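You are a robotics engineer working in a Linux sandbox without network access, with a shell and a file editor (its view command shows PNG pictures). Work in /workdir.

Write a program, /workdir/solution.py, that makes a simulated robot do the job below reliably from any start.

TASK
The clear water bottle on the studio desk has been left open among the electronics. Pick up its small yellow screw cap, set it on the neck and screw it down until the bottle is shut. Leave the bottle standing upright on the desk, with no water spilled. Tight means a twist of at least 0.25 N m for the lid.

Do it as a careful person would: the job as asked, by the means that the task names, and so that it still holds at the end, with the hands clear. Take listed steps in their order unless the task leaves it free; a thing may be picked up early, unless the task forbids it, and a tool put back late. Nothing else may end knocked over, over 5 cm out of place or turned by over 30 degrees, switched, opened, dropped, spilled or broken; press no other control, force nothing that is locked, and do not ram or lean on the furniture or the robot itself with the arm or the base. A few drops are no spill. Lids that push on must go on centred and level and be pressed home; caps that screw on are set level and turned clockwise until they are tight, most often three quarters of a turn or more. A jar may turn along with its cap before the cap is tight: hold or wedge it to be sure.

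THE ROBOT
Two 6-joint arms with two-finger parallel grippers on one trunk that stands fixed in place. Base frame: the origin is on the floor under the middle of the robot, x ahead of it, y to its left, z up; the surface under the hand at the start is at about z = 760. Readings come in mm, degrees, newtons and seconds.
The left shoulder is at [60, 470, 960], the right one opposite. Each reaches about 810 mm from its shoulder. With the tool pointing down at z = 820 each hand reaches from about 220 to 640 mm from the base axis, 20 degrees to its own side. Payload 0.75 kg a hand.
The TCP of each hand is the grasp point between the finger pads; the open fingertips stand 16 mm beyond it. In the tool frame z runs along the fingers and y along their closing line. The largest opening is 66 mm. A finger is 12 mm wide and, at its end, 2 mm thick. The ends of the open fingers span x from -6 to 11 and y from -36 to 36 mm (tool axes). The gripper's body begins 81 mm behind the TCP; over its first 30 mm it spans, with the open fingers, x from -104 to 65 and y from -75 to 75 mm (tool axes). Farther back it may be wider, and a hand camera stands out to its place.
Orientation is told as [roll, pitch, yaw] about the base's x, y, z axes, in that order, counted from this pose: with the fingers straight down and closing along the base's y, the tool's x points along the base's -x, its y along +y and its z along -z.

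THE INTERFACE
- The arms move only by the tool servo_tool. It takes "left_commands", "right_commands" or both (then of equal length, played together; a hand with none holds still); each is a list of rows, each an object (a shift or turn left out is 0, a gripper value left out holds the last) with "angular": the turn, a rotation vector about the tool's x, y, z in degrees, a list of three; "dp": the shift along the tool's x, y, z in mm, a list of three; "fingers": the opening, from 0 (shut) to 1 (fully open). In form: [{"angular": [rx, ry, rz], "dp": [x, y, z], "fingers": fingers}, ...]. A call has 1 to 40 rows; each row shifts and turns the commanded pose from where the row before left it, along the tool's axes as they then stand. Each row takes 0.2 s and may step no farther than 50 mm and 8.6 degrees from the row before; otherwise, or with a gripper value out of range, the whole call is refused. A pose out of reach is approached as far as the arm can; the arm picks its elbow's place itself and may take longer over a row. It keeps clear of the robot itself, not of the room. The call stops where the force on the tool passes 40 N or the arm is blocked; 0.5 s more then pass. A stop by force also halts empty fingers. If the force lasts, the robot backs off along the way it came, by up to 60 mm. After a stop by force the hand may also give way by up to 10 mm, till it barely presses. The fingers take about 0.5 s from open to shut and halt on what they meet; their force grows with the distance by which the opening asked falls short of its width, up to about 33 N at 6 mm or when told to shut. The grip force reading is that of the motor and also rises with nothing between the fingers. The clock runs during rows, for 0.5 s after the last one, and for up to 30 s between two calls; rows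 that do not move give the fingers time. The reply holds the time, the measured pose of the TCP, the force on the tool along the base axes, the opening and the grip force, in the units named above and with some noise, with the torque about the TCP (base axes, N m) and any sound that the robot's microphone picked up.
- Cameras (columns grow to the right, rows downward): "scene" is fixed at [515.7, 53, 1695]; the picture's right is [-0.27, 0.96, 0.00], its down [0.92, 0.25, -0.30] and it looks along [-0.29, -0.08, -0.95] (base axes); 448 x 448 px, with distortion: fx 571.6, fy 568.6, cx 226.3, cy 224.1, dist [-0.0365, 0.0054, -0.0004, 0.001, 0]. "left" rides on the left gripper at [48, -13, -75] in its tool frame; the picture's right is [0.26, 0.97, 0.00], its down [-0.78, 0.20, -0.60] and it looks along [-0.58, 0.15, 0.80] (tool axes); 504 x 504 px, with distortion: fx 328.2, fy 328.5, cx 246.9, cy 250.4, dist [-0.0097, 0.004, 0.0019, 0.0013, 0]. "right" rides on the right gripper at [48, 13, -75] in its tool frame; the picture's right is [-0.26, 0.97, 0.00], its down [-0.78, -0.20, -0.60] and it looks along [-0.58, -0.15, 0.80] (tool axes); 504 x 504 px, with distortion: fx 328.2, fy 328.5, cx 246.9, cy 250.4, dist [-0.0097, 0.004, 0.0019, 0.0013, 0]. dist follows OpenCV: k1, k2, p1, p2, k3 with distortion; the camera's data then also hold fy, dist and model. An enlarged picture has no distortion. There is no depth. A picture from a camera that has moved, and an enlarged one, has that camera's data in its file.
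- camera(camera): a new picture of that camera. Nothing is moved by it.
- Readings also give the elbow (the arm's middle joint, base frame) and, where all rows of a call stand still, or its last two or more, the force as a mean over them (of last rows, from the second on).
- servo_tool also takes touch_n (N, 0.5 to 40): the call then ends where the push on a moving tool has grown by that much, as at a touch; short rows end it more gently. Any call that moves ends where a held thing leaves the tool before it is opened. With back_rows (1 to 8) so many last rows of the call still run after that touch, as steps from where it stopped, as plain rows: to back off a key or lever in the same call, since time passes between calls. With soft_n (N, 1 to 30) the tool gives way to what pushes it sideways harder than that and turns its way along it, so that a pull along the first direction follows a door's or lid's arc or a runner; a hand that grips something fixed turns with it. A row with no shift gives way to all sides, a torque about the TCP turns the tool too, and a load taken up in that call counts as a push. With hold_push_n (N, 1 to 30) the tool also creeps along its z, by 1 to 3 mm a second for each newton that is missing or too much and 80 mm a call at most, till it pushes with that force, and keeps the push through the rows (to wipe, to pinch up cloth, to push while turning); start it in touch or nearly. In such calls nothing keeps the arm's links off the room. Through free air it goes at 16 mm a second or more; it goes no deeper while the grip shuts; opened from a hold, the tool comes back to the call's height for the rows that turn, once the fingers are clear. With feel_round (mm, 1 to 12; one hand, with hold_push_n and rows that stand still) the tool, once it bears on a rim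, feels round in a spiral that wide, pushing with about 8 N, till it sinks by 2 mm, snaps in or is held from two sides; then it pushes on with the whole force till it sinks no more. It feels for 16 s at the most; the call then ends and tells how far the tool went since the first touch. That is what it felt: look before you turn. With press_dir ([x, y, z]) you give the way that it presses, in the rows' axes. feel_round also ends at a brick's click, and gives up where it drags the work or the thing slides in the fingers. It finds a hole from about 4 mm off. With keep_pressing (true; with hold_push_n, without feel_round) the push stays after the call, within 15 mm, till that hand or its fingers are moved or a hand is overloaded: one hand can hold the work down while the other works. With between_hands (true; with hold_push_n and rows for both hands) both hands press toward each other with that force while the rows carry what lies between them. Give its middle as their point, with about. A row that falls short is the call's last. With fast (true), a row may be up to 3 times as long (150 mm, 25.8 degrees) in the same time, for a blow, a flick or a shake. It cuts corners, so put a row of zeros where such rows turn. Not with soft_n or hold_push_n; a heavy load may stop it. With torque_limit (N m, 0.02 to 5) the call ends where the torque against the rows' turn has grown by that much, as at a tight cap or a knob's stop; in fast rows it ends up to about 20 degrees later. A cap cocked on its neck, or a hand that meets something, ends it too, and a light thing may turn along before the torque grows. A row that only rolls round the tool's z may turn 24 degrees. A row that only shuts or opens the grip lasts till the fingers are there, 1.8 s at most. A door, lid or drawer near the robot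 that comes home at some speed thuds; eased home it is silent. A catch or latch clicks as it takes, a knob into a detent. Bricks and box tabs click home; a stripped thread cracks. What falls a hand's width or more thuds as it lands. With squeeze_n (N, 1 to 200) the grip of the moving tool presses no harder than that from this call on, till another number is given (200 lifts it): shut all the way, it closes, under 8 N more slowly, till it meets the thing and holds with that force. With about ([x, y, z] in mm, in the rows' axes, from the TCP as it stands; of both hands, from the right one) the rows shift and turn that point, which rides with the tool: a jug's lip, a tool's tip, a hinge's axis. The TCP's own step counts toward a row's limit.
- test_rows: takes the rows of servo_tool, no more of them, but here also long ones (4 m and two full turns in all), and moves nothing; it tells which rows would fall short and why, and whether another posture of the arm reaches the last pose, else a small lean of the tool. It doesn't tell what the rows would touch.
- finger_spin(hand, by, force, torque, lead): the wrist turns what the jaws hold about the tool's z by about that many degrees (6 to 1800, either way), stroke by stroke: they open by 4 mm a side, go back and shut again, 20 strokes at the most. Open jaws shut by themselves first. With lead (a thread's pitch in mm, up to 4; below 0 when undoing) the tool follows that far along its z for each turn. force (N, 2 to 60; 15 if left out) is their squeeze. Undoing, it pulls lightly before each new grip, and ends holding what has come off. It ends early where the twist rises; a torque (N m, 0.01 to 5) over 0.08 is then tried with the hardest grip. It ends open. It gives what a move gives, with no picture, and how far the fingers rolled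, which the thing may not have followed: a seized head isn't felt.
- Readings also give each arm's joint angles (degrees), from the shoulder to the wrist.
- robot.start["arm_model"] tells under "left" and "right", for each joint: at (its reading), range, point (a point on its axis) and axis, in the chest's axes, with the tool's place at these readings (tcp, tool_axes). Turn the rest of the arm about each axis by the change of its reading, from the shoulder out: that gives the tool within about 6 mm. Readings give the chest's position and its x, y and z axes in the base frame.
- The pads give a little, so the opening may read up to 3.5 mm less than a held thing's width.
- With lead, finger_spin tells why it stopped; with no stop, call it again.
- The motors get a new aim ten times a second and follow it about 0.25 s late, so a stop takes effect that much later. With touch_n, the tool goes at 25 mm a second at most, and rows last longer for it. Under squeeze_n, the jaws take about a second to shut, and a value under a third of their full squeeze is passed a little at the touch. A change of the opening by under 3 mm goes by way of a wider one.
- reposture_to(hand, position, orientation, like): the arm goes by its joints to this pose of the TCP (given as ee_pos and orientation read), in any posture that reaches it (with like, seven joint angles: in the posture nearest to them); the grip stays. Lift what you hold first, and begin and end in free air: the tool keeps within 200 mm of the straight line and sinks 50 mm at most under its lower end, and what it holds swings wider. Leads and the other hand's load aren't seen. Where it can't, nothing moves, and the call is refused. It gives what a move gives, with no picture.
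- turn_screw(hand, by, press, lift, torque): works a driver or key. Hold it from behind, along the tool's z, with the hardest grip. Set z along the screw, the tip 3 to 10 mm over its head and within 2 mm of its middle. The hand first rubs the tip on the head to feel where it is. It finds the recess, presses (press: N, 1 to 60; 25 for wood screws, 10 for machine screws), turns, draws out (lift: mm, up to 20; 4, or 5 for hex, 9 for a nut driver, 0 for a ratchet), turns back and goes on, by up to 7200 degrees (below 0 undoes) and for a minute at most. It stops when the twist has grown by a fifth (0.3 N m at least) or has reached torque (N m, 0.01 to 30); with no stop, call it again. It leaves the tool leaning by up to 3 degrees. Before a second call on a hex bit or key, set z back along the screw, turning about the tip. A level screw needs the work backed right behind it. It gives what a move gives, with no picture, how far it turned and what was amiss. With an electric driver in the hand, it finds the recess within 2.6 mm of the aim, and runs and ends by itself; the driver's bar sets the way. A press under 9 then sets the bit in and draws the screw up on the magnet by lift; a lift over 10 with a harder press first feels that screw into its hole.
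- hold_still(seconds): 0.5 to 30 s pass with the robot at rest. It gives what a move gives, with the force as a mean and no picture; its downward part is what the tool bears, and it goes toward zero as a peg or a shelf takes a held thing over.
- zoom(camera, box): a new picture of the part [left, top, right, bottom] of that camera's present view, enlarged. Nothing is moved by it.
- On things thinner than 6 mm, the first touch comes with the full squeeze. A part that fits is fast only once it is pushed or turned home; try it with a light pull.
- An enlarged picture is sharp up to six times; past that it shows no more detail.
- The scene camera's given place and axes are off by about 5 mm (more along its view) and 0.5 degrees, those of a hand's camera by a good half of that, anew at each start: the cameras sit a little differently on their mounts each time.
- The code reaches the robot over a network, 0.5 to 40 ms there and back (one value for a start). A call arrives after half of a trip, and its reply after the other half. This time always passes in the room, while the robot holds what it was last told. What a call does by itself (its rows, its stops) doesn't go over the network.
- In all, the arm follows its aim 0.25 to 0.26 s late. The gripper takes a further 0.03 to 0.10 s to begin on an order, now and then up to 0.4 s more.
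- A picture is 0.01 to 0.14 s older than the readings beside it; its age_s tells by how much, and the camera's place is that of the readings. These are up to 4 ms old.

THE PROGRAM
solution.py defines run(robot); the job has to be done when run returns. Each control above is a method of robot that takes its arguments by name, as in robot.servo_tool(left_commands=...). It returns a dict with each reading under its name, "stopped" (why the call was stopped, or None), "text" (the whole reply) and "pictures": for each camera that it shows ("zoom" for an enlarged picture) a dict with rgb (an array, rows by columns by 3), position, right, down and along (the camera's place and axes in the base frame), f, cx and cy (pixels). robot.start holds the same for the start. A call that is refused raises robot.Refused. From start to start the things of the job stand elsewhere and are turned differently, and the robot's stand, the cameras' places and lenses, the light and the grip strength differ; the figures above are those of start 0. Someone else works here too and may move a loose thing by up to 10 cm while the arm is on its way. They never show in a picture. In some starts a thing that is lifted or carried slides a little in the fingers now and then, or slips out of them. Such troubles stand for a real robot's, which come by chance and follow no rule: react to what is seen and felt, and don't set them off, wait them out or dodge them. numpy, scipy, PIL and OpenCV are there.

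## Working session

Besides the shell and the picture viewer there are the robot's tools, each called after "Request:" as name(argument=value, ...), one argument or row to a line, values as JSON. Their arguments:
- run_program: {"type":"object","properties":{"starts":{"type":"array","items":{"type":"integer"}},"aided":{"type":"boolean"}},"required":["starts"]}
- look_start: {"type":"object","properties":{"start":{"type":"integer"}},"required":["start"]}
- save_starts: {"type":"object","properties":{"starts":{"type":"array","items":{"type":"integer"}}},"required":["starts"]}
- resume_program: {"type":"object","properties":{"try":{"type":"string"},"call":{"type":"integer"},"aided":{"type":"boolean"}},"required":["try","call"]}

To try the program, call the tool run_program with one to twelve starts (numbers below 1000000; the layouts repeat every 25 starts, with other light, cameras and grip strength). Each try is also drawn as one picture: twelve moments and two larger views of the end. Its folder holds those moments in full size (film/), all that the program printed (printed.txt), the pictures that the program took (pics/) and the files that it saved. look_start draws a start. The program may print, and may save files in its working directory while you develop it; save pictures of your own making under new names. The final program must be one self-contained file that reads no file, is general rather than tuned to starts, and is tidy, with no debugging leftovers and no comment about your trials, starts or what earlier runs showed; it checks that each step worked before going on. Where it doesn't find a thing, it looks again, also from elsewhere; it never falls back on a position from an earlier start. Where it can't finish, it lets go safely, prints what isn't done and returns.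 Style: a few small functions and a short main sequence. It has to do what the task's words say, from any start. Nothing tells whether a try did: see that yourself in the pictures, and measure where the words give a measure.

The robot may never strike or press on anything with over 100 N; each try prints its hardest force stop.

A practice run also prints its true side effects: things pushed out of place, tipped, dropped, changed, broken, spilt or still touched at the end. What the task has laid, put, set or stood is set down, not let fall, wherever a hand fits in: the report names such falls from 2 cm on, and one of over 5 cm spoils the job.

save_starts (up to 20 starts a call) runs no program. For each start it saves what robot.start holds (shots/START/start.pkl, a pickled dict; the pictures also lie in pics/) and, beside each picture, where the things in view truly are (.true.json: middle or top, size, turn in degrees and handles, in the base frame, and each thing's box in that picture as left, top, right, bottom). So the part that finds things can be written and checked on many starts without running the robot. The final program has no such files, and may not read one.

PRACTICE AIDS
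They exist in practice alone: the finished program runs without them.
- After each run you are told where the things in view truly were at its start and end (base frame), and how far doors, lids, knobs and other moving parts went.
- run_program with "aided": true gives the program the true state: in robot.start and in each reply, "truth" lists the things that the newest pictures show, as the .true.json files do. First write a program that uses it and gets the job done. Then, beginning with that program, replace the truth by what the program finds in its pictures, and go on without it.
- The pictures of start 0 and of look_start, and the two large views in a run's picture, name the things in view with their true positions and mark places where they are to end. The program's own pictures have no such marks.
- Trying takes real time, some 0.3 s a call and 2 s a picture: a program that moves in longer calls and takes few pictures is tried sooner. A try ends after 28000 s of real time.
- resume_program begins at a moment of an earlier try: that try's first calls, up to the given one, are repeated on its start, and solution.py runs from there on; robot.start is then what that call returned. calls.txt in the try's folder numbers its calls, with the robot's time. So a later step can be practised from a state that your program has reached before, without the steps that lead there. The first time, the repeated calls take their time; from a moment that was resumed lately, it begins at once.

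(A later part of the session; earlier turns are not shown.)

Request:
run_program(
  starts=[124,125,126,127,128,129,130,131,132,133,134,135],
)

```text
start 124: the program ran to its end; ended at 140 s after 127 calls; force stops 0; side effects: none; picture: runs/033_start124/film.png
truly, at the start (base frame, mm): water bottle middle [397.0, 19.0, 866.0], turned 9.0 degrees; lid middle [440.0, -220.0, 766.0], turned -90.0 degrees
truly, at the end (base frame, mm): water bottle middle [395.0, -109.0, 866.0], turned -6.0 degrees; lid middle [395.0, -109.0, 970.0], turned -11.0 degrees; second control key middle [686.0, -197.0, 767.0], slid to -0.0 (shut 0.0, open 1.0); menu key middle [686.0, -172.0, 767.0], slid to -0.0 (shut 0.0, open 1.0); second alt key middle [686.0, -149.0, 767.0], slid to -0.0 (shut 0.0, open 1.0); fn key middle [683.0, 24.0, 767.0], slid to -0.0 (shut 0.0, open 1.0); second shift key middle [704.0, -185.0, 767.0], slid to -0.0 (shut 0.0, open 1.0); alt key middle [683.0, 1.0, 767.0], slid to -0.0 (shut 0.0, open 1.0); control key middle [683.0, 49.0, 767.0], slid to -0.0 (shut 0.0, open 1.0); slash key middle [704.0, -151.0, 767.0], slid to -0.0 (shut 0.0, open 1.0); full-stop key middle [704.0, -133.0, 767.0], slid to -0.0 (shut 0.0, open 1.0); space bar middle [685.0, -74.0, 767.0], slid to -0.0 (shut 0.0, open 1.0); comma key middle [703.0, -114.0, 767.0], slid to -0.0 (shut 0.0, open 1.0); letter m key middle [703.0, -96.0, 767.0], slid to -0.0 (shut 0.0, open 1.0); letter z key middle [702.0, 13.0, 767.0], slid to -0.0 (shut 0.0, open 1.0); shift key middle [701.0, 43.0, 767.0], slid to -0.0 (shut 0.0, open 1.0)
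truly, parts that move: second control key slides from 0 (shut) to 1 (open) mm: -0 at the start, -0 to -0 on the way, -0 at the end; menu key slides from 0 (shut) to 1 (open) mm: -0 at the start, -0 to -0 on the way, -0 at the end; second alt key slides from 0 (shut) to 1 (open) mm: -0 at the start, -0 to -0 on the way, -0 at the end; left arrow key slides from 0 (shut) to 1 (open) mm: -0 at the start, -0 to -0 on the way, -0 at the end; down arrow key slides from 0 (shut) to 1 (open) mm: -0 at the start, -0 to -0 on the way, -0 at the end; right arrow key slides from 0 (shut) to 1 (open) mm: -0 at the start, -0 to -0 on the way, -0 at the end; second shift key slides from 0 (shut) to 1 (open) mm: -0 at the start, -0 to -0 on the way, -0 at the end; keypad zero key slides from 0 (shut) to 1 (open) mm: -0 at the start, -0 to -0 on the way, -0 at the end
The bottle is shut and stands upright; the last twist read 0.52 N m.

start 125: the program ran to its end; ended at 180 s after 168 calls; force stops 0; side effects: none; picture: runs/033_start125/film.png
truly, at the start (base frame, mm): water bottle middle [461.0, 39.0, 866.0], turned 109.0 degrees; lid middle [340.0, -20.0, 766.0], turned -90.0 degrees; space bar middle [585.0, 126.0, 767.0], slid to -0.0 (shut 0.0, open 1.0); alt key middle [584.0, 201.0, 767.0], slid to -0.0 (shut 0.0, open 1.0); fn key middle [583.0, 224.0, 767.0], slid to -0.0 (shut 0.0, open 1.0); control key middle [583.0, 249.0, 767.0], slid to -0.0 (shut 0.0, open 1.0); letter v key middle [602.0, 158.0, 767.0], slid to -0.0 (shut 0.0, open 1.0); letter c key middle [602.0, 177.0, 767.0], slid to -0.0 (shut 0.0, open 1.0); letter b key middle [603.0, 140.0, 767.0], slid to -0.0 (shut 0.0, open 1.0); letter x key middle [602.0, 195.0,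 767.0], slid to -0.0 (shut 0.0, open 1.0); letter n key middle [603.0, 122.0, 767.0], slid to -0.0 (shut 0.0, open 1.0); second alt key middle [586.0, 51.0, 767.0], slid to -0.0 (shut 0.0, open 1.0); letter z key middle [602.0, 213.0, 767.0], slid to -0.0 (shut 0.0, open 1.0); letter m key middle [603.0, 104.0, 767.0], slid to -0.0 (shut 0.0, open 1.0); comma key middle [603.0, 86.0, 767.0], slid to -0.0 (shut 0.0, open 1.0); shift key middle [601.0, 243.0, 767.0], slid to -0.0 (shut 0.0, open 1.0)
truly, at the end (base frame, mm): water bottle middle [416.0, -106.0, 866.0], turned 94.0 degrees; lid middle [416.0, -106.0, 970.0], turned -13.0 degrees; keypad enter key middle [588.0, -138.0, 767.0], slid to -0.0 (shut 0.0, open 1.0); keypad full-stop key middle [588.0, -119.0, 767.0], slid to -0.0 (shut 0.0, open 1.0); second control key middle [586.0, 3.0, 767.0], slid to -0.0 (shut 0.0, open 1.0); menu key middle [586.0, 28.0, 767.0], slid to -0.0 (shut 0.0, open 1.0); keypad tab key middle [606.0, -137.0, 767.0], slid to -0.0 (shut 0.0, open 1.0); second alt key middle [586.0, 51.0, 767.0], slid to -0.0 (shut 0.0, open 1.0); left arrow key middle [587.0, -24.0, 767.0], slid to -0.0 (shut 0.0, open 1.0); down arrow key middle [587.0, -42.0, 767.0], slid to -0.0 (shut 0.0, open 1.0); keypad zero key middle [588.0, -92.0, 767.0], slid to -0.0 (shut 0.0, open 1.0); keypad three key middle [606.0, -119.0, 767.0], slid to -0.0 (shut 0.0, open 1.0); right arrow key middle [587.0, -60.0, 767.0], slid to -0.0 (shut 0.0, open 1.0); second shift key middle [604.0, 15.0, 767.0], slid to -0.0 (shut 0.0, open 1.0); trackpad click plate middle [636.0, -235.0, 768.0], slid to -0.0 (shut 0.0, open 1.0); keypad two key middle [606.0, -101.0, 767.0], slid to -0.0 (shut 0.0, open 1.0)
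truly, parts that move: space bar slides from 0 (shut) to 1 (open) mm: -0 at the start, -0 to -0 on the way, -0 at the end; alt key slides from 0 (shut) to 1 (open) mm: -0 at the start, -0 to -0 on the way, -0 at the end; fn key slides from 0 (shut) to 1 (open) mm: -0 at the start, -0 to -0 on the way, -0 at the end; control key slides from 0 (shut) to 1 (open) mm: -0 at the start, -0 to -0 on the way, -0 at the end; letter v key slides from 0 (shut) to 1 (open) mm: -0 at the start, -0 to -0 on the way, -0 at the end; letter c key slides from 0 (shut) to 1 (open) mm: -0 at the start, -0 to -0 on the way, -0 at the end; letter b key slides from 0 (shut) to 1 (open) mm: -0 at the start, -0 to -0 on the way, -0 at the end; letter x key slides from 0 (shut) to 1 (open) mm: -0 at the start, -0 to -0 on the way, -0 at the end
The bottle is shut and stands upright; the last twist read 0.48 N m.

start 126: the program ran to its end; ended at 173 s after 170 calls; force stops 0; side effects: none; picture: runs/033_start126/film.png
truly, at the start (base frame, mm): water bottle middle [354.0, 50.0, 866.0], turned 18.0 degrees; lid middle [340.0, -20.0, 766.0], turned -90.0 degrees; right arrow key middle [587.0, -60.0, 767.0], slid to -0.0 (shut 0.0, open 1.0); down arrow key middle [587.0, -42.0, 767.0], slid to -0.0 (shut 0.0, open 1.0); keypad zero key middle [588.0, -92.0, 767.0], slid to -0.0 (shut 0.0, open 1.0); left arrow key middle [587.0, -24.0, 767.0], slid to -0.0 (shut 0.0, open 1.0); keypad full-stop key middle [588.0, -119.0, 767.0], slid to -0.0 (shut 0.0, open 1.0); second control key middle [586.0, 3.0, 767.0], slid to -0.0 (shut 0.0, open 1.0); keypad enter key middle [588.0, -138.0, 767.0], slid to -0.0 (shut 0.0, open 1.0); menu key middle [586.0, 28.0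, 767.0], slid to -0.0 (shut 0.0, open 1.0); alt key middle [584.0, 201.0, 767.0], slid to -0.0 (shut 0.0, open 1.0); up arrow key middle [605.0, -42.0, 767.0], slid to -0.0 (shut 0.0, open 1.0); keypad one key middle [606.0, -83.0, 767.0], slid to -0.0 (shut 0.0, open 1.0); fn key middle [583.0, 224.0, 767.0], slid to -0.0 (shut 0.0, open 1.0); keypad two key middle [606.0, -101.0, 767.0], slid to -0.0 (shut 0.0, open 1.0); second alt key middle [586.0, 51.0, 767.0], slid to -0.0 (shut 0.0, open 1.0)
truly, at the end (base frame, mm): water bottle middle [344.0, -89.0, 866.0], turned 18.0 degrees; lid middle [344.0, -89.0, 970.0], turned 4.0 degrees; keypad enter key middle [588.0, -138.0, 767.0], slid to -0.0 (shut 0.0, open 1.0); keypad full-stop key middle [588.0, -119.0, 767.0], slid to -0.0 (shut 0.0, open 1.0); keypad zero key middle [588.0, -92.0, 767.0], slid to -0.0 (shut 0.0, open 1.0); keypad tab key middle [606.0, -137.0, 767.0], slid to -0.0 (shut 0.0, open 1.0); keypad three key middle [606.0, -119.0, 767.0], slid to -0.0 (shut 0.0, open 1.0); right arrow key middle [587.0, -60.0, 767.0], slid to -0.0 (shut 0.0, open 1.0); keypad two key middle [606.0, -101.0, 767.0], slid to -0.0 (shut 0.0, open 1.0); keypad one key middle [606.0, -83.0, 767.0], slid to -0.0 (shut 0.0, open 1.0); down arrow key middle [587.0, -42.0, 767.0], slid to -0.0 (shut 0.0, open 1.0); keypad equals key middle [625.0, -137.0, 768.0], slid to -0.0 (shut 0.0, open 1.0); second alt key middle [586.0, 51.0, 767.0], slid to -0.0 (shut 0.0, open 1.0); menu key middle [586.0, 28.0, 767.0], slid to -0.0 (shut 0.0, open 1.0); keypad six key middle [624.0, -119.0, 768.0], slid to -0.0 (shut 0.0, open 1.0); second control key middle [586.0, 3.0, 767.0], slid to -0.0 (shut 0.0, open 1.0)
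truly, parts that move: right arrow key slides from 0 (shut) to 1 (open) mm: -0 at the start, -0 to -0 on the way, -0 at the end; down arrow key slides from 0 (shut) to 1 (open) mm: -0 at the start, -0 to -0 on the way, -0 at the end; keypad zero key slides from 0 (shut) to 1 (open) mm: -0 at the start, -0 to -0 on the way, -0 at the end; left arrow key slides from 0 (shut) to 1 (open) mm: -0 at the start, -0 to -0 on the way, -0 at the end; keypad full-stop key slides from 0 (shut) to 1 (open) mm: -0 at the start, -0 to -0 on the way, -0 at the end; second control key slides from 0 (shut) to 1 (open) mm: -0 at the start, -0 to -0 on the way, -0 at the end; keypad enter key slides from 0 (shut) to 1 (open) mm: -0 at the start, -0 to -0 on the way, -0 at the end; menu key slides from 0 (shut) to 1 (open) mm: -0 at the start, -0 to -0 on the way, -0 at the end
The bottle is shut and stands upright; the last twist read 0.51 N m.

start 127: the program ran to its end; ended at 155 s after 124 calls; force stops 0; side effects: none; picture: runs/033_start127/film.png
truly, at the start (base frame, mm): water bottle middle [365.0, 62.0, 866.0], turned 1.0 degrees; lid middle [440.0, -120.0, 766.0], turned -90.0 degrees
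truly, at the end (base frame, mm): water bottle middle [406.0, -114.0, 866.0], turned 4.0 degrees; lid middle [406.0, -114.0, 970.0], turned 8.0 degrees; keypad full-stop key middle [688.0, -219.0, 767.0], slid to -0.0 (shut 0.0, open 1.0); keypad zero key middle [688.0, -192.0, 767.0], slid to -0.0 (shut 0.0, open 1.0); keypad enter key middle [688.0, -237.0, 767.0], slid to -0.0 (shut 0.0, open 1.0); right arrow key middle [687.0, -160.0, 767.0], slid to -0.0 (shut 0.0, open 1.0); down arrow key middle [687.0, -142.0, 767.0], slid to -0.0 (shut 0.0, open 1.0); left arrow key middle [687.0, -124.0, 767.0], slid to -0.0 (shut 0.0, open 1.0); keypad two key middle [706.0, -201.0, 767.0], slid to -0.0 (shut 0.0, open 1.0); keypad three key middle [706.0, -219.0, 767.0], slid to -0.0 (shut 0.0, open 1.0); keypad one key middle [706.0, -183.0, 767.0], slid to -0.0 (shut 0.0, open 1.0); keypad tab key middle [706.0, -237.0, 767.0], slid to -0.0 (shut 0.0, open 1.0); second control key middle [686.0, -96.0, 767.0], slid to -0.0 (shut 0.0, open 1.0); up arrow key middle [705.0, -142.0, 767.0], slid to -0.0 (shut 0.0, open 1.0); space bar middle [685.0, 26.0, 767.0], slid to -0.0 (shut 0.0, open 1.0); menu key middle [686.0, -71.0, 767.0], slid to -0.0 (shut 0.0, open 1.0)
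truly, parts that move: keypad zero key slides from 0 (shut) to 1 (open) mm: -0 at the start, -0 to -0 on the way, -0 at the end; right arrow key slides from 0 (shut) to 1 (open) mm: -0 at the start, -0 to -0 on the way, -0 at the end; keypad full-stop key slides from 0 (shut) to 1 (open) mm: -0 at the start, -0 to -0 on the way, -0 at the end; down arrow key slides from 0 (shut) to 1 (open) mm: -0 at the start, -0 to -0 on the way, -0 at the end; keypad enter key slides from 0 (shut) to 1 (open) mm: -0 at the start, -0 to -0 on the way, -0 at the end; left arrow key slides from 0 (shut) to 1 (open) mm: -0 at the start, -0 to -0 on the way, -0 at the end; second control key slides from 0 (shut) to 1 (open) mm: -0 at the start, -0 to -0 on the way, -0 at the end; keypad one key slides from 0 (shut) to 1 (open) mm: -0 at the start, -0 to -0 on the way, -0 at the end
The bottle is shut and stands upright; the last twist read 0.47 N m.

start 128: the program ran to its end; ended at 157 s after 142 calls; force stops 0; side effects: none; picture: runs/033_start128/film.png
truly, at the start (base frame, mm): water bottle middle [438.0, 72.0, 866.0], turned -157.0 degrees; lid middle [490.0, -170.0, 766.0], turned -90.0 degrees
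truly, at the end (base frame, mm): water bottle middle [431.0, -135.0, 866.0], turned -171.0 degrees; lid middle [431.0, -135.0, 970.0], turned -10.0 degrees; right arrow key middle [737.0, -210.0, 767.0], slid to -0.0 (shut 0.0, open 1.0); down arrow key middle [737.0, -192.0, 767.0], slid to -0.0 (shut 0.0, open 1.0); left arrow key middle [737.0, -174.0, 767.0], slid to -0.0 (shut 0.0, open 1.0); second control key middle [736.0, -146.0, 767.0], slid to -0.0 (shut 0.0, open 1.0); menu key middle [736.0, -121.0, 767.0], slid to -0.0 (shut 0.0, open 1.0); up arrow key middle [755.0, -192.0, 767.0], slid to -0.0 (shut 0.0, open 1.0); second shift key middle [754.0, -135.0, 767.0], slid to -0.0 (shut 0.0, open 1.0); space bar middle [735.0, -24.0, 767.0], slid to -0.0 (shut 0.0, open 1.0); alt key middle [733.0, 51.0, 767.0], slid to -0.0 (shut 0.0, open 1.0); fn key middle [733.0, 74.0, 767.0], slid to -0.0 (shut 0.0, open 1.0); enter key middle [773.0, -139.0, 768.0], slid to -0.0 (shut 0.0, open 1.0); full-stop key middle [754.0, -82.0, 767.0], slid to -0.0 (shut 0.0, open 1.0)
truly, parts that move: down arrow key slides from 0 (shut) to 1 (open) mm: -0 at the start, -0 to -0 on the way, -0 at the end; left arrow key slides from 0 (shut) to 1 (open) mm: -0 at the start, -0 to -0 on the way, -0 at the end; right arrow key slides from 0 (shut) to 1 (open) mm: -0 at the start, -0 to -0 on the way, -0 at the end; second control key slides from 0 (shut) to 1 (open) mm: -0 at the start, -0 to -0 on the way, -0 at the end; keypad zero key slides from 0 (shut) to 1 (open) mm: -0 at the start, -0 to -0 on the way, -0 at the end; menu key slides from 0 (shut) to 1 (open) mm: -0 at the start, -0 to -0 on the way, -0 at the end; second alt key slides from 0 (shut) to 1 (open) mm: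 -0 at the start, -0 to -0 on the way, -0 at the end; main click button slides from 0 (shut) to 1 (open) mm: -0 at the start, -0 to -0 on the way, -0 at the end
The bottle is shut and stands upright; the last twist read 0.48 N m.

start 129: the program ran to its end; ended at 200 s after 195 calls; force stops 0; side effects: none; picture: runs/033_start129/film.png
truly, at the start (base frame, mm): water bottle middle [440.0, 47.0, 866.0], turned -19.0 degrees; lid middle [390.0, -70.0, 766.0], turned -90.0 degrees
truly, at the end (base frame, mm): water bottle middle [419.0, -113.0, 866.0], turned -27.0 degrees; lid middle [419.0, -113.0, 970.0], turned 1.0 degrees; keypad enter key middle [638.0, -187.0, 767.0], slid to -0.0 (shut 0.0, open 1.0); keypad full-stop key middle [638.0, -169.0, 767.0], slid to -0.0 (shut 0.0, open 1.0); keypad zero key middle [638.0, -142.0, 767.0], slid to -0.0 (shut 0.0, open 1.0); keypad tab key middle [656.0, -187.0, 767.0], slid to -0.0 (shut 0.0, open 1.0); keypad three key middle [656.0, -169.0, 767.0], slid to -0.0 (shut 0.0, open 1.0); right arrow key middle [637.0, -110.0, 767.0], slid to -0.0 (shut 0.0, open 1.0); keypad two key middle [656.0, -151.0, 767.0], slid to -0.0 (shut 0.0, open 1.0); keypad one key middle [656.0, -133.0, 767.0], slid to -0.0 (shut 0.0, open 1.0); down arrow key middle [637.0, -92.0, 767.0], slid to -0.0 (shut 0.0, open 1.0); second alt key middle [636.0, 1.0, 767.0], slid to -0.0 (shut 0.0, open 1.0); keypad equals key middle [675.0, -187.0, 768.0], slid to -0.0 (shut 0.0, open 1.0); keypad six key middle [674.0, -169.0, 768.0], slid to -0.0 (shut 0.0, open 1.0); left arrow key middle [637.0, -74.0, 767.0], slid to -0.0 (shut 0.0, open 1.0); keypad five key middle [674.0, -151.0, 768.0], slid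 to -0.0 (shut 0.0, open 1.0)
truly, parts that move: control key slides from 0 (shut) to 1 (open) mm: -0 at the start, -0 to -0 on the way, -0 at the end; keypad enter key slides from 0 (shut) to 1 (open) mm: -0 at the start, -0 to -0 on the way, -0 at the end; keypad full-stop key slides from 0 (shut) to 1 (open) mm: -0 at the start, -0 to -0 on the way, -0 at the end; keypad zero key slides from 0 (shut) to 1 (open) mm: -0 at the start, -0 to -0 on the way, -0 at the end; right arrow key slides from 0 (shut) to 1 (open) mm: -0 at the start, -0 to -0 on the way, -0 at the end; down arrow key slides from 0 (shut) to 1 (open) mm: -0 at the start, -0 to -0 on the way, -0 at the end; keypad tab key slides from 0 (shut) to 1 (open) mm: -0 at the start, -0 to -0 on the way, -0 at the end; keypad three key slides from 0 (shut) to 1 (open) mm: -0 at the start, -0 to -0 on the way, -0 at the end
The bottle is shut and stands upright; the last twist read 0.52 N m.

start 130: the program ran to its end; ended at 166 s after 160 calls; force stops 0; side effects: none; picture: runs/033_start130/film.png
truly, at the start (base frame, mm): water bottle middle [415.0, -27.0, 866.0], turned 80.0 degrees; lid middle [340.0, -70.0, 766.0], turned -90.0 degrees; keypad full-stop key middle [588.0, -169.0, 767.0], slid to -0.0 (shut 0.0, open 1.0); keypad enter key middle [588.0, -188.0, 767.0], slid to -0.0 (shut 0.0, open 1.0); keypad zero key middle [588.0, -142.0, 767.0], slid to -0.0 (shut 0.0, open 1.0); right arrow key middle [587.0, -110.0, 767.0], slid to -0.0 (shut 0.0, open 1.0); down arrow key middle [587.0, -92.0, 767.0], slid to -0.0 (shut 0.0, open 1.0); left arrow key middle [587.0, -74.0, 767.0], slid to -0.0 (shut 0.0, open 1.0); keypad three key middle [606.0, -169.0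, 767.0], slid to -0.0 (shut 0.0, open 1.0); keypad two key middle [606.0, -151.0, 767.0], slid to -0.0 (shut 0.0, open 1.0); keypad tab key middle [606.0, -187.0, 767.0], slid to -0.0 (shut 0.0, open 1.0); keypad one key middle [606.0, -133.0, 767.0], slid to -0.0 (shut 0.0, open 1.0); second control key middle [586.0, -47.0, 767.0], slid to -0.0 (shut 0.0, open 1.0); up arrow key middle [605.0, -92.0, 767.0], slid to -0.0 (shut 0.0, open 1.0); space bar middle [585.0, 76.0, 767.0], slid to -0.0 (shut 0.0, open 1.0); keypad six key middle [624.0, -169.0, 768.0], slid to -0.0 (shut 0.0, open 1.0)
truly, at the end (base frame, mm): water bottle middle [414.0, -120.0, 866.0], turned 81.0 degrees; lid middle [414.0, -120.0, 970.0], turned 1.0 degrees; keypad enter key middle [588.0, -188.0, 767.0], slid to -0.0 (shut 0.0, open 1.0); keypad full-stop key middle [588.0, -169.0, 767.0], slid to -0.0 (shut 0.0, open 1.0); keypad zero key middle [588.0, -142.0, 767.0], slid to -0.0 (shut 0.0, open 1.0); keypad tab key middle [606.0, -187.0, 767.0], slid to -0.0 (shut 0.0, open 1.0); keypad three key middle [606.0, -169.0, 767.0], slid to -0.0 (shut 0.0, open 1.0); keypad two key middle [606.0, -151.0, 767.0], slid to -0.0 (shut 0.0, open 1.0); right arrow key middle [587.0, -110.0, 767.0], slid to -0.0 (shut 0.0, open 1.0); second alt key middle [586.0, 1.0, 767.0], slid to -0.0 (shut 0.0, open 1.0); menu key middle [586.0, -22.0, 767.0], slid to -0.0 (shut 0.0, open 1.0); keypad one key middle [606.0, -133.0, 767.0], slid to -0.0 (shut 0.0, open 1.0); keypad equals key middle [625.0, -187.0, 768.0], slid to -0.0 (shut 0.0, open 1.0); second control key middle [586.0, -47.0, 767.0], slid to -0.0 (shut 0.0, open 1.0); keypad six key middle [624.0, -169.0, 768.0], slid to -0.0 (shut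 0.0, open 1.0); down arrow key middle [587.0, -92.0, 767.0], slid to -0.0 (shut 0.0, open 1.0)
truly, parts that move: keypad full-stop key slides from 0 (shut) to 1 (open) mm: -0 at the start, -0 to -0 on the way, -0 at the end; keypad enter key slides from 0 (shut) to 1 (open) mm: -0 at the start, -0 to -0 on the way, -0 at the end; keypad zero key slides from 0 (shut) to 1 (open) mm: -0 at the start, -0 to -0 on the way, -0 at the end; right arrow key slides from 0 (shut) to 1 (open) mm: -0 at the start, -0 to -0 on the way, -0 at the end; down arrow key slides from 0 (shut) to 1 (open) mm: -0 at the start, -0 to -0 on the way, -0 at the end; left arrow key slides from 0 (shut) to 1 (open) mm: -0 at the start, -0 to -0 on the way, -0 at the end; keypad three key slides from 0 (shut) to 1 (open) mm: -0 at the start, -0 to -0 on the way, -0 at the end; keypad two key slides from 0 (shut) to 1 (open) mm: -0 at the start, -0 to -0 on the way, -0 at the end
The bottle is shut and stands upright; the last twist read 0.50 N m.

start 131: the program ran to its end; ended at 127 s after 114 calls; force stops 0; side effects: none; picture: runs/033_start131/film.png
truly, at the start (base frame, mm): water bottle middle [427.0, 29.0, 866.0], turned -151.0 degrees; lid middle [340.0, -120.0, 766.0], turned -90.0 degrees
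truly, at the end (base frame, mm): water bottle middle [408.0, -111.0, 866.0], turned -155.0 degrees; lid middle [408.0, -111.0, 970.0], turned 4.0 degrees; keypad full-stop key middle [588.0, -219.0, 767.0], slid to -0.0 (shut 0.0, open 1.0); keypad zero key middle [588.0, -192.0, 767.0], slid to -0.0 (shut 0.0, open 1.0); keypad enter key middle [588.0, -237.0, 767.0], slid to -0.0 (shut 0.0, open 1.0); right arrow key middle [587.0, -160.0, 767.0], slid to -0.0 (shut 0.0, open 1.0); down arrow key middle [587.0, -142.0, 767.0], slid to -0.0 (shut 0.0, open 1.0); keypad two key middle [606.0, -201.0, 767.0], slid to -0.0 (shut 0.0, open 1.0); keypad three key middle [606.0, -219.0, 767.0], slid to -0.0 (shut 0.0, open 1.0); left arrow key middle [587.0, -124.0, 767.0], slid to -0.0 (shut 0.0, open 1.0); keypad one key middle [606.0, -183.0, 767.0], slid to -0.0 (shut 0.0, open 1.0); keypad tab key middle [606.0, -237.0, 767.0], slid to -0.0 (shut 0.0, open 1.0); up arrow key middle [605.0, -142.0, 767.0], slid to -0.0 (shut 0.0, open 1.0); second control key middle [586.0, -96.0, 767.0], slid to -0.0 (shut 0.0, open 1.0); keypad five key middle [624.0, -201.0, 768.0], slid to -0.0 (shut 0.0, open 1.0); keypad six key middle [624.0, -219.0, 768.0], slid to -0.0 (shut 0.0, open 1.0)
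truly, parts that move: control key slides from 0 (shut) to 1 (open) mm: -0 at the start, -0 to -0 on the way, -0 at the end; fn key slides from 0 (shut) to 1 (open) mm: -0 at the start, -0 to -0 on the way, -0 at the end; shift key slides from 0 (shut) to 1 (open) mm: -0 at the start, -0 to -0 on the way, -0 at the end; alt key slides from 0 (shut) to 1 (open) mm: -0 at the start, -0 to -0 on the way, -0 at the end; second control key slides from 0 (shut) to 1 (open) mm: -0 at the start, -0 to -0 on the way, -0 at the end; left arrow key slides from 0 (shut) to 1 (open) mm: -0 at the start, -0 to -0 on the way, -0 at the end; down arrow key slides from 0 (shut) to 1 (open) mm: -0 at the start, -0 to -0 on the way, -0 at the end; menu key slides from 0 (shut) to 1 (open) mm: -0 at the start, -0 to -0 on the way, -0 at the end
The bottle is shut and stands upright; the last twist read 0.46 N m.

start 132: the program ran to its end; ended at 132 s after 119 calls; force stops 0; side effects: none; picture: runs/033_start132/film.png
truly, at the start (base frame, mm): water bottle middle [448.0, 29.0, 866.0], turned 30.0 degrees; lid middle [490.0, -170.0, 766.0], turned -90.0 degrees
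truly, at the end (base frame, mm): water bottle middle [438.0, -154.0, 866.0], turned 31.0 degrees; lid middle [438.0, -154.0, 970.0], turned 6.0 degrees; keypad zero key middle [738.0, -242.0, 767.0], slid to -0.0 (shut 0.0, open 1.0); right arrow key middle [737.0, -210.0, 767.0], slid to -0.0 (shut 0.0, open 1.0); down arrow key middle [737.0, -192.0, 767.0], slid to -0.0 (shut 0.0, open 1.0); left arrow key middle [737.0, -174.0, 767.0], slid to -0.0 (shut 0.0, open 1.0); second control key middle [736.0, -146.0, 767.0], slid to -0.0 (shut 0.0, open 1.0); keypad two key middle [756.0, -251.0, 767.0], slid to -0.0 (shut 0.0, open 1.0); keypad one key middle [756.0, -233.0, 767.0], slid to -0.0 (shut 0.0, open 1.0); up arrow key middle [755.0, -192.0, 767.0], slid to -0.0 (shut 0.0, open 1.0); menu key middle [736.0, -121.0, 767.0], slid to -0.0 (shut 0.0, open 1.0); keypad four key middle [774.0, -232.0, 768.0], slid to -0.0 (shut 0.0, open 1.0); second alt key middle [736.0, -99.0, 767.0], slid to -0.0 (shut 0.0, open 1.0); second shift key middle [754.0, -135.0, 767.0], slid to -0.0 (shut 0.0, open 1.0); space bar middle [735.0, -24.0, 767.0], slid to -0.0 (shut 0.0, open 1.0); alt key middle [733.0, 51.0, 767.0], slid to -0.0 (shut 0.0, open 1.0)
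truly, parts that move: down arrow key slides from 0 (shut) to 1 (open) mm: -0 at the start, -0 to -0 on the way, -0 at the end; left arrow key slides from 0 (shut) to 1 (open) mm: -0 at the start, -0 to -0 on the way, -0 at the end; right arrow key slides from 0 (shut) to 1 (open) mm: -0 at the start, -0 to -0 on the way, -0 at the end; second control key slides from 0 (shut) to 1 (open) mm: -0 at the start, -0 to -0 on the way, -0 at the end; keypad zero key slides from 0 (shut) to 1 (open) mm: -0 at the start, -0 to -0 on the way, -0 at the end; menu key slides from 0 (shut) to 1 (open) mm: -0 at the start, -0 to -0 on the way, -0 at the end; main click button slides from 0 (shut) to 1 (open) mm: -0 at the start, -0 to -0 on the way, -0 at the end; keypad enter key slides from 0 (shut) to 1 (open) mm: -0 at the start, -0 to -0 on the way, -0 at the end
The bottle is shut and stands upright; the last twist read 0.50 N m.

start 133: the program ran to its end; ended at 149 s after 138 calls; force stops 0; side effects: none; picture: runs/033_start133/film.png
truly, at the start (base frame, mm): water bottle middle [367.0, 44.0, 866.0], turned -7.0 degrees; lid middle [440.0, -120.0, 766.0], turned -90.0 degrees
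truly, at the end (base frame, mm): water bottle middle [410.0, -117.0, 866.0], turned -6.0 degrees; lid middle [410.0, -117.0, 970.0], turned 7.0 degrees; keypad full-stop key middle [688.0, -219.0, 767.0], slid to -0.0 (shut 0.0, open 1.0); keypad zero key middle [688.0, -192.0, 767.0], slid to -0.0 (shut 0.0, open 1.0); keypad enter key middle [688.0, -238.0, 767.0], slid to -0.0 (shut 0.0, open 1.0); right arrow key middle [687.0, -160.0, 767.0], slid to -0.0 (shut 0.0, open 1.0); down arrow key middle [687.0, -142.0, 767.0], slid to -0.0 (shut 0.0, open 1.0); left arrow key middle [687.0, -124.0, 767.0], slid to -0.0 (shut 0.0, open 1.0); space bar middle [685.0, 26.0, 767.0], slid to -0.0 (shut 0.0, open 1.0); keypad two key middle [706.0, -201.0, 767.0], slid to -0.0 (shut 0.0, open 1.0); keypad three key middle [706.0, -219.0, 767.0], slid to -0.0 (shut 0.0, open 1.0); keypad one key middle [706.0, -183.0, 767.0], slid to -0.0 (shut 0.0, open 1.0); keypad tab key middle [706.0, -237.0, 767.0], slid to -0.0 (shut 0.0, open 1.0); second alt key middle [686.0, -49.0, 767.0], slid to -0.0 (shut 0.0, open 1.0); second control key middle [686.0, -97.0, 767.0], slid to -0.0 (shut 0.0, open 1.0); up arrow key middle [705.0, -142.0, 767.0], slid to -0.0 (shut 0.0, open 1.0)
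truly, parts that move: keypad zero key slides from 0 (shut) to 1 (open) mm: -0 at the start, -0 to -0 on the way, -0 at the end; right arrow key slides from 0 (shut) to 1 (open) mm: -0 at the start, -0 to -0 on the way, -0 at the end; keypad full-stop key slides from 0 (shut) to 1 (open) mm: -0 at the start, -0 to -0 on the way, -0 at the end; down arrow key slides from 0 (shut) to 1 (open) mm: -0 at the start, -0 to -0 on the way, -0 at the end; keypad enter key slides from 0 (shut) to 1 (open) mm: -0 at the start, -0 to -0 on the way, -0 at the end; left arrow key slides from 0 (shut) to 1 (open) mm: -0 at the start, -0 to -0 on the way, -0 at the end; second control key slides from 0 (shut) to 1 (open) mm: -0 at the start, -0 to -0 on the way, -0 at the end; keypad one key slides from 0 (shut) to 1 (open) mm: -0 at the start, -0 to -0 on the way, -0 at the end
The bottle is shut and stands upright; the last twist read 0.46 N m.

start 134: the program ran to its end; ended at 138 s after 127 calls; force stops 0; side effects: none; picture: runs/033_start134/film.png
truly, at the start (base frame, mm): water bottle middle [481.0, 73.0, 866.0], turned -16.0 degrees; lid middle [340.0, -120.0, 766.0], turned -90.0 degrees; control key middle [583.0, 149.0, 767.0], slid to -0.0 (shut 0.0, open 1.0); fn key middle [583.0, 124.0, 767.0], slid to -0.0 (shut 0.0, open 1.0); alt key middle [583.0, 101.0, 767.0], slid to -0.0 (shut 0.0, open 1.0); shift key middle [601.0, 143.0, 767.0], slid to -0.0 (shut 0.0, open 1.0); letter z key middle [602.0, 113.0, 767.0], slid to -0.0 (shut 0.0, open 1.0); letter x key middle [602.0, 95.0, 767.0], slid to -0.0 (shut 0.0, open 1.0); letter c key middle [602.0, 77.0, 767.0], slid to -0.0 (shut 0.0, open 1.0); caps key middle [619.0,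 147.0, 768.0], slid to -0.0 (shut 0.0, open 1.0); space bar middle [585.0, 26.0, 767.0], slid to -0.0 (shut 0.0, open 1.0); letter a key middle [620.0, 122.0, 768.0], slid to -0.0 (shut 0.0, open 1.0); letter v key middle [602.0, 58.0, 767.0], slid to -0.0 (shut 0.0, open 1.0); letter s key middle [620.0, 104.0, 768.0], slid to -0.0 (shut 0.0, open 1.0); letter b key middle [603.0, 40.0, 767.0], slid to -0.0 (shut 0.0, open 1.0); letter d key middle [620.0, 86.0, 768.0], slid to -0.0 (shut 0.0, open 1.0)
truly, at the end (base frame, mm): water bottle middle [402.0, -114.0, 866.0], turned -18.0 degrees; lid middle [402.0, -114.0, 970.0], turned -9.0 degrees; keypad full-stop key middle [588.0, -219.0, 767.0], slid to -0.0 (shut 0.0, open 1.0); keypad zero key middle [588.0, -192.0, 767.0], slid to -0.0 (shut 0.0, open 1.0); keypad enter key middle [588.0, -238.0, 767.0], slid to -0.0 (shut 0.0, open 1.0); right arrow key middle [587.0, -160.0, 767.0], slid to -0.0 (shut 0.0, open 1.0); down arrow key middle [587.0, -142.0, 767.0], slid to -0.0 (shut 0.0, open 1.0); keypad two key middle [606.0, -201.0, 767.0], slid to -0.0 (shut 0.0, open 1.0); keypad three key middle [606.0, -219.0, 767.0], slid to -0.0 (shut 0.0, open 1.0); keypad one key middle [606.0, -183.0, 767.0], slid to -0.0 (shut 0.0, open 1.0); keypad tab key middle [606.0, -237.0, 767.0], slid to -0.0 (shut 0.0, open 1.0); left arrow key middle [587.0, -124.0, 767.0], slid to -0.0 (shut 0.0, open 1.0); space bar middle [585.0, 26.0, 767.0], slid to -0.0 (shut 0.0, open 1.0); up arrow key middle [605.0, -142.0, 767.0], slid to -0.0 (shut 0.0, open 1.0); second alt key middle [586.0, -49.0, 767.0], slid to -0.0 (shut 0.0, open 1.0); second control key middle [586.0, -97.0, 767.0], slid to -0.0 (shut 0.0, open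 1.0)
truly, parts that move: control key slides from 0 (shut) to 1 (open) mm: -0 at the start, -0 to -0 on the way, -0 at the end; fn key slides from 0 (shut) to 1 (open) mm: -0 at the start, -0 to -0 on the way, -0 at the end; alt key slides from 0 (shut) to 1 (open) mm: -0 at the start, -0 to -0 on the way, -0 at the end; shift key slides from 0 (shut) to 1 (open) mm: -0 at the start, -0 to -0 on the way, -0 at the end; letter z key slides from 0 (shut) to 1 (open) mm: -0 at the start, -0 to -0 on the way, -0 at the end; letter x key slides from 0 (shut) to 1 (open) mm: -0 at the start, -0 to -0 on the way, -0 at the end; letter c key slides from 0 (shut) to 1 (open) mm: -0 at the start, -0 to -0 on the way, -0 at the end; caps key slides from 0 (shut) to 1 (open) mm: -0 at the start, -0 to -0 on the way, -0 at the end
The bottle is shut and stands upright; the last twist read 0.47 N m.

start 135: the program ran to its end; ended at 209 s after 204 calls; force stops 0; side effects: none; picture: runs/033_start135/film.png
truly, at the start (base frame, mm): water bottle middle [402.0, 42.0, 866.0], turned 163.0 degrees; lid middle [490.0, -70.0, 766.0], turned -90.0 degrees
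truly, at the end (base frame, mm): water bottle middle [411.0, -127.0, 866.0], turned 157.0 degrees; lid middle [411.0, -127.0, 970.0], turned -3.0 degrees; keypad enter key middle [738.0, -188.0, 767.0], slid to -0.0 (shut 0.0, open 1.0); keypad full-stop key middle [738.0, -169.0, 767.0], slid to -0.0 (shut 0.0, open 1.0); keypad zero key middle [738.0, -142.0, 767.0], slid to -0.0 (shut 0.0, open 1.0); right arrow key middle [737.0, -110.0, 767.0], slid to -0.0 (shut 0.0, open 1.0); keypad tab key middle [756.0, -187.0, 767.0], slid to -0.0 (shut 0.0, open 1.0); second alt key middle [736.0, 1.0, 767.0], slid to -0.0 (shut 0.0, open 1.0); keypad three key middle [756.0, -169.0, 767.0], slid to -0.0 (shut 0.0, open 1.0); menu key middle [736.0, -22.0, 767.0], slid to -0.0 (shut 0.0, open 1.0); main click button middle [706.0, -417.0, 776.0], slid to -0.0 (shut 0.0, open 1.0); keypad two key middle [756.0, -151.0, 767.0], slid to -0.0 (shut 0.0, open 1.0); down arrow key middle [737.0, -92.0, 767.0], slid to -0.0 (shut 0.0, open 1.0); second control key middle [736.0, -47.0, 767.0], slid to -0.0 (shut 0.0, open 1.0); space bar middle [735.0, 76.0, 767.0], slid to -0.0 (shut 0.0, open 1.0); keypad one key middle [756.0, -133.0, 767.0], slid to -0.0 (shut 0.0, open 1.0)
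truly, parts that move: keypad enter key slides from 0 (shut) to 1 (open) mm: -0 at the start, -0 to -0 on the way, -0 at the end; keypad full-stop key slides from 0 (shut) to 1 (open) mm: -0 at the start, -0 to -0 on the way, -0 at the end; keypad zero key slides from 0 (shut) to 1 (open) mm: -0 at the start, -0 to -0 on the way, -0 at the end; right arrow key slides from 0 (shut) to 1 (open) mm: -0 at the start, -0 to -0 on the way, -0 at the end; main click button slides from 0 (shut) to 1 (open) mm: -0 at the start, -0 to -0 on the way, -0 at the end; menu click button slides from 0 (shut) to 1 (open) mm: -0 at the start, -0 to -0 on the way, -0 at the end; alt key slides from 0 (shut) to 1 (open) mm: -0 at the start, -0 to -0 on the way, -0 at the end; fn key slides from 0 (shut) to 1 (open) mm: -0 at the start, -0 to -0 on the way, -0 at the end
The bottle is shut and stands upright; the last twist read 0.51 N m.
```

```bash
cd /workdir; cat > dev/carry.py <<'E'
import json,glob,numpy as np
for d in sorted(glob.glob('/workdir/runs/03[23]_start*'),key=lambda d:int(d.split('start')[-1])):
    out=[]
    for f in sorted(glob.glob(d+'/pics/*_zoom.json')):
        j=json.load(open(f)); a=np.array(j['along']); p=j['position']
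        if a[1]<-0.5 and a[2]>-0.72 and p[2]>960 and p[2]<1075:
            out.append(f"{f.split('/')[-1][:3]}:{p[1]:.0f}/{p[2]:.0f}/{j['f']:.0f}")
    print(d.split('start')[-1],' '.join(out))
E
python3 dev/carry.py
```

```text
112 022:130/1043/711 029:102/1001/325 038:102/1032/562 040:121/1024/561 042:146/1031/560 054:146/1004/325 091:146/1001/325 101:143/1032/562 103:123/1038/560 105:98/1033/562 107:76/1030/562 110:55/1030/560 111:55/1030/560 119:55/1011/325 128:46/1032/561 130:31/1046/562 133:8/1031/562 135:-13/1030/562 144:-13/1006/325
113 020:197/1041/726 047:169/998/325 056:172/1026/573 059:153/1022/572 061:132/1025/571 063:112/1025/573 065:92/1028/574 067:72/1037/572 070:53/1036/572 072:31/1026/572 074:10/1026/572 076:-10/1026/571 078:-30/1027/572 088:-28/1009/325
114 022:167/1054/816 056:137/1012/335 062:137/1031/631 064:117/1037/629 066:92/1030/629 068:69/1032/629 071:47/1030/629 073:25/1031/629 075:1/1030/629 077:-19/1032/629 087:-18/1009/325
115 022:106/1052/774 029:78/1010/325 038:77/1027/562 040:92/1018/564 042:110/1027/564 045:130/1028/562 058:128/1004/325 087:129/1002/325 102:125/1031/564 104:103/1038/564 106:74/1030/564 108:49/1029/564 111:25/1029/564 113:1/1029/564 115:-25/1029/562 125:-24/1007/325
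116 022:147/1052/774 029:118/1013/325 037:116/1030/566 039:135/1024/566 041:161/1032/564 044:184/1030/564 057:183/1010/325 081:183/1010/325 090:177/1030/566 093:157/1037/566 095:130/1026/566 097:108/1028/564 099:83/1030/566 102:61/1029/566 104:35/1027/564 106:12/1029/566 108:-12/1028/564 111:-34/1027/564 120:-34/1009/325
117 022:198/1060/766 051:171/1018/325 059:170/1037/588 061:148/1042/586 064:124/1035/586 066:99/1035/586 068:77/1035/586 070:52/1036/588 073:28/1035/586 075:7/1035/586 077:-18/1035/587 086:-18/1013/325
118 022:182/1043/749 053:153/1003/325 061:156/1023/556 064:137/1028/556 066:113/1024/556 068:92/1022/556 070:71/1024/556 072:51/1024/556 075:29/1023/554 084:30/1000/325
119 022:194/1043/708 064:165/1000/325 073:169/1028/553 078:148/1044/350 080:174/1037/670 082:153/1009/325 089:153/1026/554 091:133/1035/555 094:108/1033/554 096:86/1028/552 098:64/1027/553 100:41/1028/554 102:19/1027/554 105:-4/1028/552 107:-26/1027/552 109:-48/1028/552 118:-48/1003/325 211:-29/1046/711 246:-56/1001/325 258:-50/1063/403 260:-33/1029/634 262:-53/1011/325 272:-60/1021/553 274:-46/1013/554 276:-32/1018/552 282:-31/1023/325 291:-53/1042/556 293:-38/1033/558 305:-38/1013/325
120 019:172/1041/742 026:143/1000/325 035:140/1026/580 037:157/1021/578 042:180/1041/377 044:181/1030/670 046:160/1001/325 053:157/1027/580 054:157/1027/580 057:158/1028/343 066:157/1033/582 068:172/1028/582 070:194/1034/582 083:193/1010/325 107:193/1008/325 117:189/1037/582 119:170/1046/582 120:170/1046/582 123:169/1048/400 132:149/1045/592 134:130/1052/590
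121 019:164/1036/729 026:137/996/325 034:139/1022/574 036:160/1017/574 038:187/1024/574 041:211/1024/574 043:235/1024/574 056:234/1000/325 085:235/997/325 094:229/1027/574 096:208/1026/572 098:184/1022/572 101:160/1025/572 103:138/1024/572 105:116/1023/572 107:92/1023/572 109:70/1022/572 112:46/1023/572 114:24/1023/572 116:4/1022/572 118:-21/1023/572 121:-45/1023/574 130:-45/1004/325
122 018:150/1048/722 025:125/1004/325 034:125/1035/584 037:144/1026/582 039:170/1033/582 041:193/1034/582 043:214/1034/582 045:238/1033/582 048:261/1034/582 059:261/1008/325 094:262/1004/325 103:256/1036/584 106:237/1035/585 108:214/1030/582 110:193/1030/582 112:168/1040/584 115:148/1044/585 117:127/1042/584 119:104/1035/582 121:83/1033/583 124:59/1033/583 126:39/1035/582 128:15/1035/582 130:-6/1033/582 140:-7/1012/325
123 019:163/1044/701 026:136/1001/325 033:136/1026/543 035:155/1019/542 040:180/1037/340 042:175/1038/660 044:152/1006/325 052:151/1029/543 054:171/1023/542 057:196/1031/542 059:219/1031/542 061:242/1030/543 074:241/1010/325 099:241/1010/325 108:237/1030/543 110:216/1032/543 112:192/1026/542 115:167/1027/542 117:144/1026/542 119:119/1025/542 121:96/1028/542 124:72/1026/542 126:49/1027/540 128:24/1025/542 130:1/1028/542 132:-23/1026/542 142:-23/1007/325
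124 025:124/1043/739 058:95/999/325 068:102/1028/574 070:80/1038/574 072:54/1029/574 074:28/1028/574 077:6/1027/573 079:-18/1028/573 088:-18/1007/325
125 019:145/1041/739 026:119/998/325 035:117/1027/590 037:140/1021/588 040:164/1026/588 042:188/1027/588 044:213/1026/588 046:235/1026/588 058:235/1002/325 087:235/999/325 095:229/1026/590 098:207/1029/589 100:183/1032/589 102:159/1027/589 104:136/1026/588 107:113/1026/588 109:88/1025/588 111:66/1027/588 113:42/1026/588 116:19/1027/588 118:-5/1024/588 120:-29/1026/589 130:-29/1008/325
126 018:161/1038/710 025:134/995/325 033:134/1020/558 036:154/1013/556 038:180/1023/557 040:202/1021/556 042:226/1021/557 044:247/1022/558 057:246/999/325 087:247/996/325 097:241/1022/558 099:220/1026/556 101:195/1020/556 103:170/1022/556 105:148/1022/556 108:124/1020/557 110:100/1022/556 112:77/1020/556 114:53/1021/556 116:30/1021/556 119:6/1021/556 128:5/995/325
127 020:230/1067/867 022:161/1048/735 052:132/1006/325 061:137/1026/529 064:115/1032/528 066:89/1024/529 068:64/1024/527 070:42/1024/527 073:19/1024/528 075:-4/1025/527 077:-28/1022/527 087:-29/998/325
128 020:240/1052/905 022:159/1033/775 052:131/991/325 061:140/1018/629 063:121/1024/629 066:95/1024/631 068:72/1017/629 070:50/1019/631 072:26/1016/631 074:6/1018/631 077:-18/1017/629 079:-41/1017/629 081:-62/1015/629 090:-61/992/325
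129 022:148/1040/745 029:120/996/325 038:122/1023/580 040:138/1021/581 042:161/1023/580 045:180/1025/580 057:179/1003/325 082:179/1003/325 091:180/1036/365 093:191/1030/681 095:171/998/325 106:169/1030/348 108:185/1033/689 110:166/1003/325 118:163/1027/580 120:141/1034/580 123:114/1025/581 125:89/1026/580 127:65/1023/581 129:40/1027/581 131:18/1025/580 134:-7/1025/580 136:-32/1026/581 145:-33/1005/325
130 022:81/1038/736 029:53/995/325 038:54/1025/570 040:74/1021/570 043:98/1027/570 045:120/1027/570 047:141/1028/568 049:165/1028/570 051:187/1027/568 063:186/1007/325 084:186/1007/325 094:179/1024/572 096:159/1033/570 098:134/1024/570 100:110/1025/570 103:86/1024/570 105:63/1024/570 107:40/1024/570 109:17/1025/570 111:-6/1025/570 114:-30/1023/570 123:-30/1003/325
131 022:122/1035/689 049:94/991/325 058:97/1021/526 060:77/1034/527 062:55/1021/527 065:31/1020/526 067:10/1020/526 069:-12/1020/526 071:-33/1020/526 081:-34/999/325
132 020:197/1045/886 022:116/1031/763 051:89/988/325 060:92/1019/599 062:70/1033/601 064:42/1017/599 067:17/1018/599 069:-8/1018/599 071:-32/1017/598 073:-58/1017/599 076:-84/1018/599 085:-82/993/325
133 022:158/1058/781 054:129/1015/329 062:129/1035/588 064:110/1040/590 067:87/1031/588 069:66/1034/588 071:43/1031/588 073:21/1034/588 075:1/1032/589 078:-20/1032/588 087:-20/1013/325
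134 020:234/1065/885 022:176/1042/759 051:149/1000/325 060:152/1030/611 062:130/1028/610 064:109/1029/610 067:86/1037/612 069:64/1030/608 071:40/1029/610 073:18/1028/610 076:-4/1029/610 078:-26/1027/610 086:-28/1006/325
135 019:148/1044/752 026:121/1001/325 035:119/1030/588 037:141/1023/586 040:167/1031/584 042:192/1031/585 054:190/1005/325 079:191/1003/325 088:189/1031/585 089:189/1031/585 099:189/1014/327 108:185/1028/585 111:163/1034/585 113:136/1028/586 115:112/1027/584 117:88/1026/583 118:88/1026/583 126:87/1017/339 135:79/1032/585 136:79/1032/585 138:80/1033/387 148:72/1039/588 151:54/1048/588 153:28/1035/590 155:6/1036/587 157:-17/1034/587 159:-39/1036/587 169:-37/1016/333
```

View /workdir/runs/033_start135/film.png

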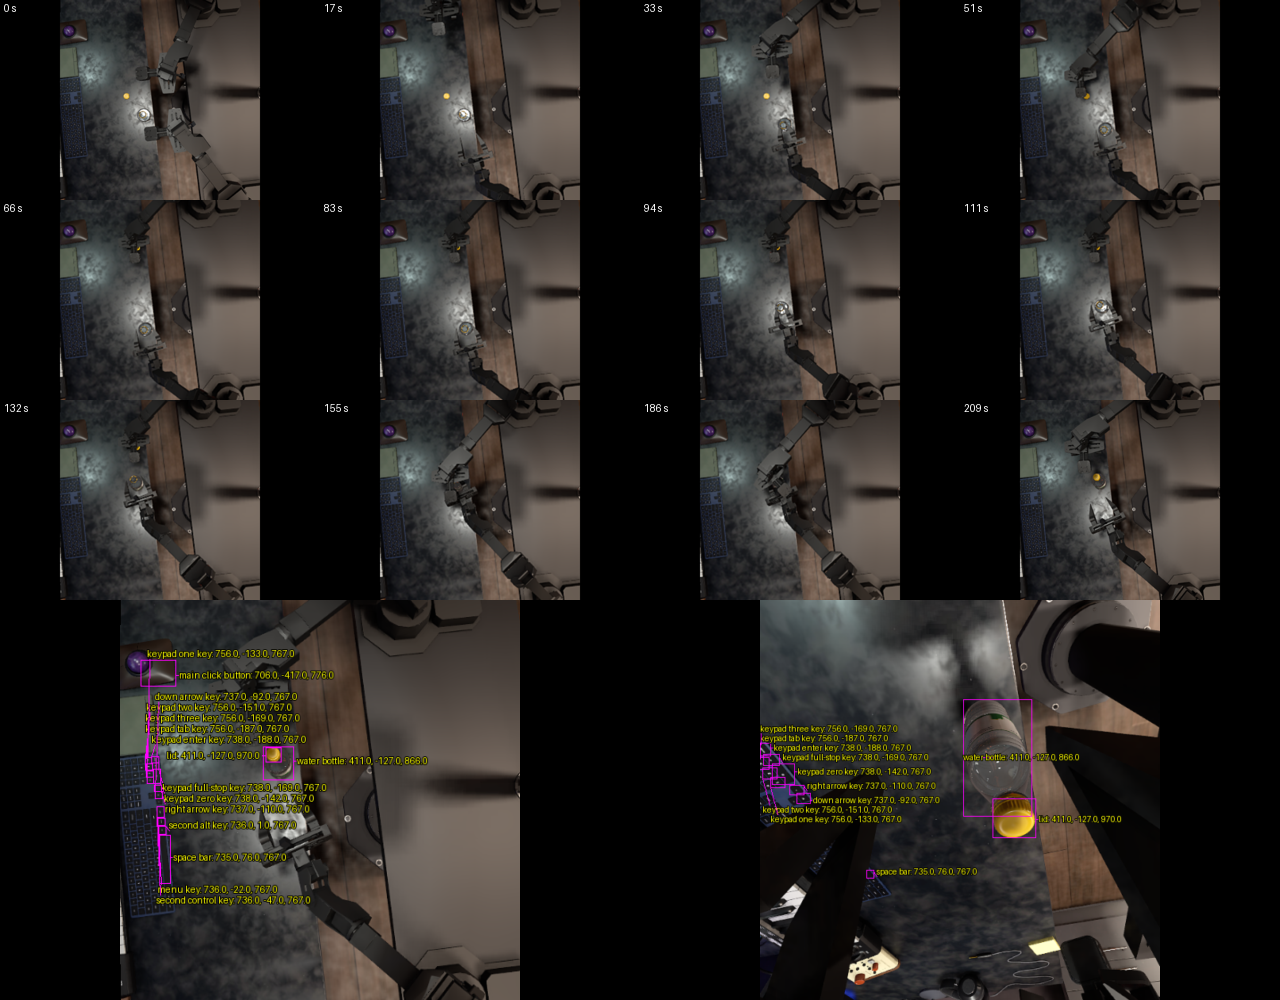

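```bash
cd /workdir; python3 - <<'E'
from PIL import Image, ImageDraw
import glob
items=[(112,107),(112,111),(119,73),(119,78),(120,37),(120,42),(123,35),(123,40),(129,45),(129,91),(135,115),(135,118)]
M=Image.new('RGB',(4*280,3*280))
for i,(s,n) in enumerate(items):
    f=glob.glob(f'runs/03[23]_start{s}/pics/{n:03d}_zoom.png')[0]
    im=Image.open(f).convert('RGB').resize((280,280)); ImageDraw.Draw(im).text((4,4),f'{s} pic {n}',fill=(255,0,255))
    M.paste(im,((i%4)*280,(i//4)*280))
M.save('dev/slips_final.png')
E
cmp solution.py runs/033_start135/solution.py && echo same
```

```text
same
```

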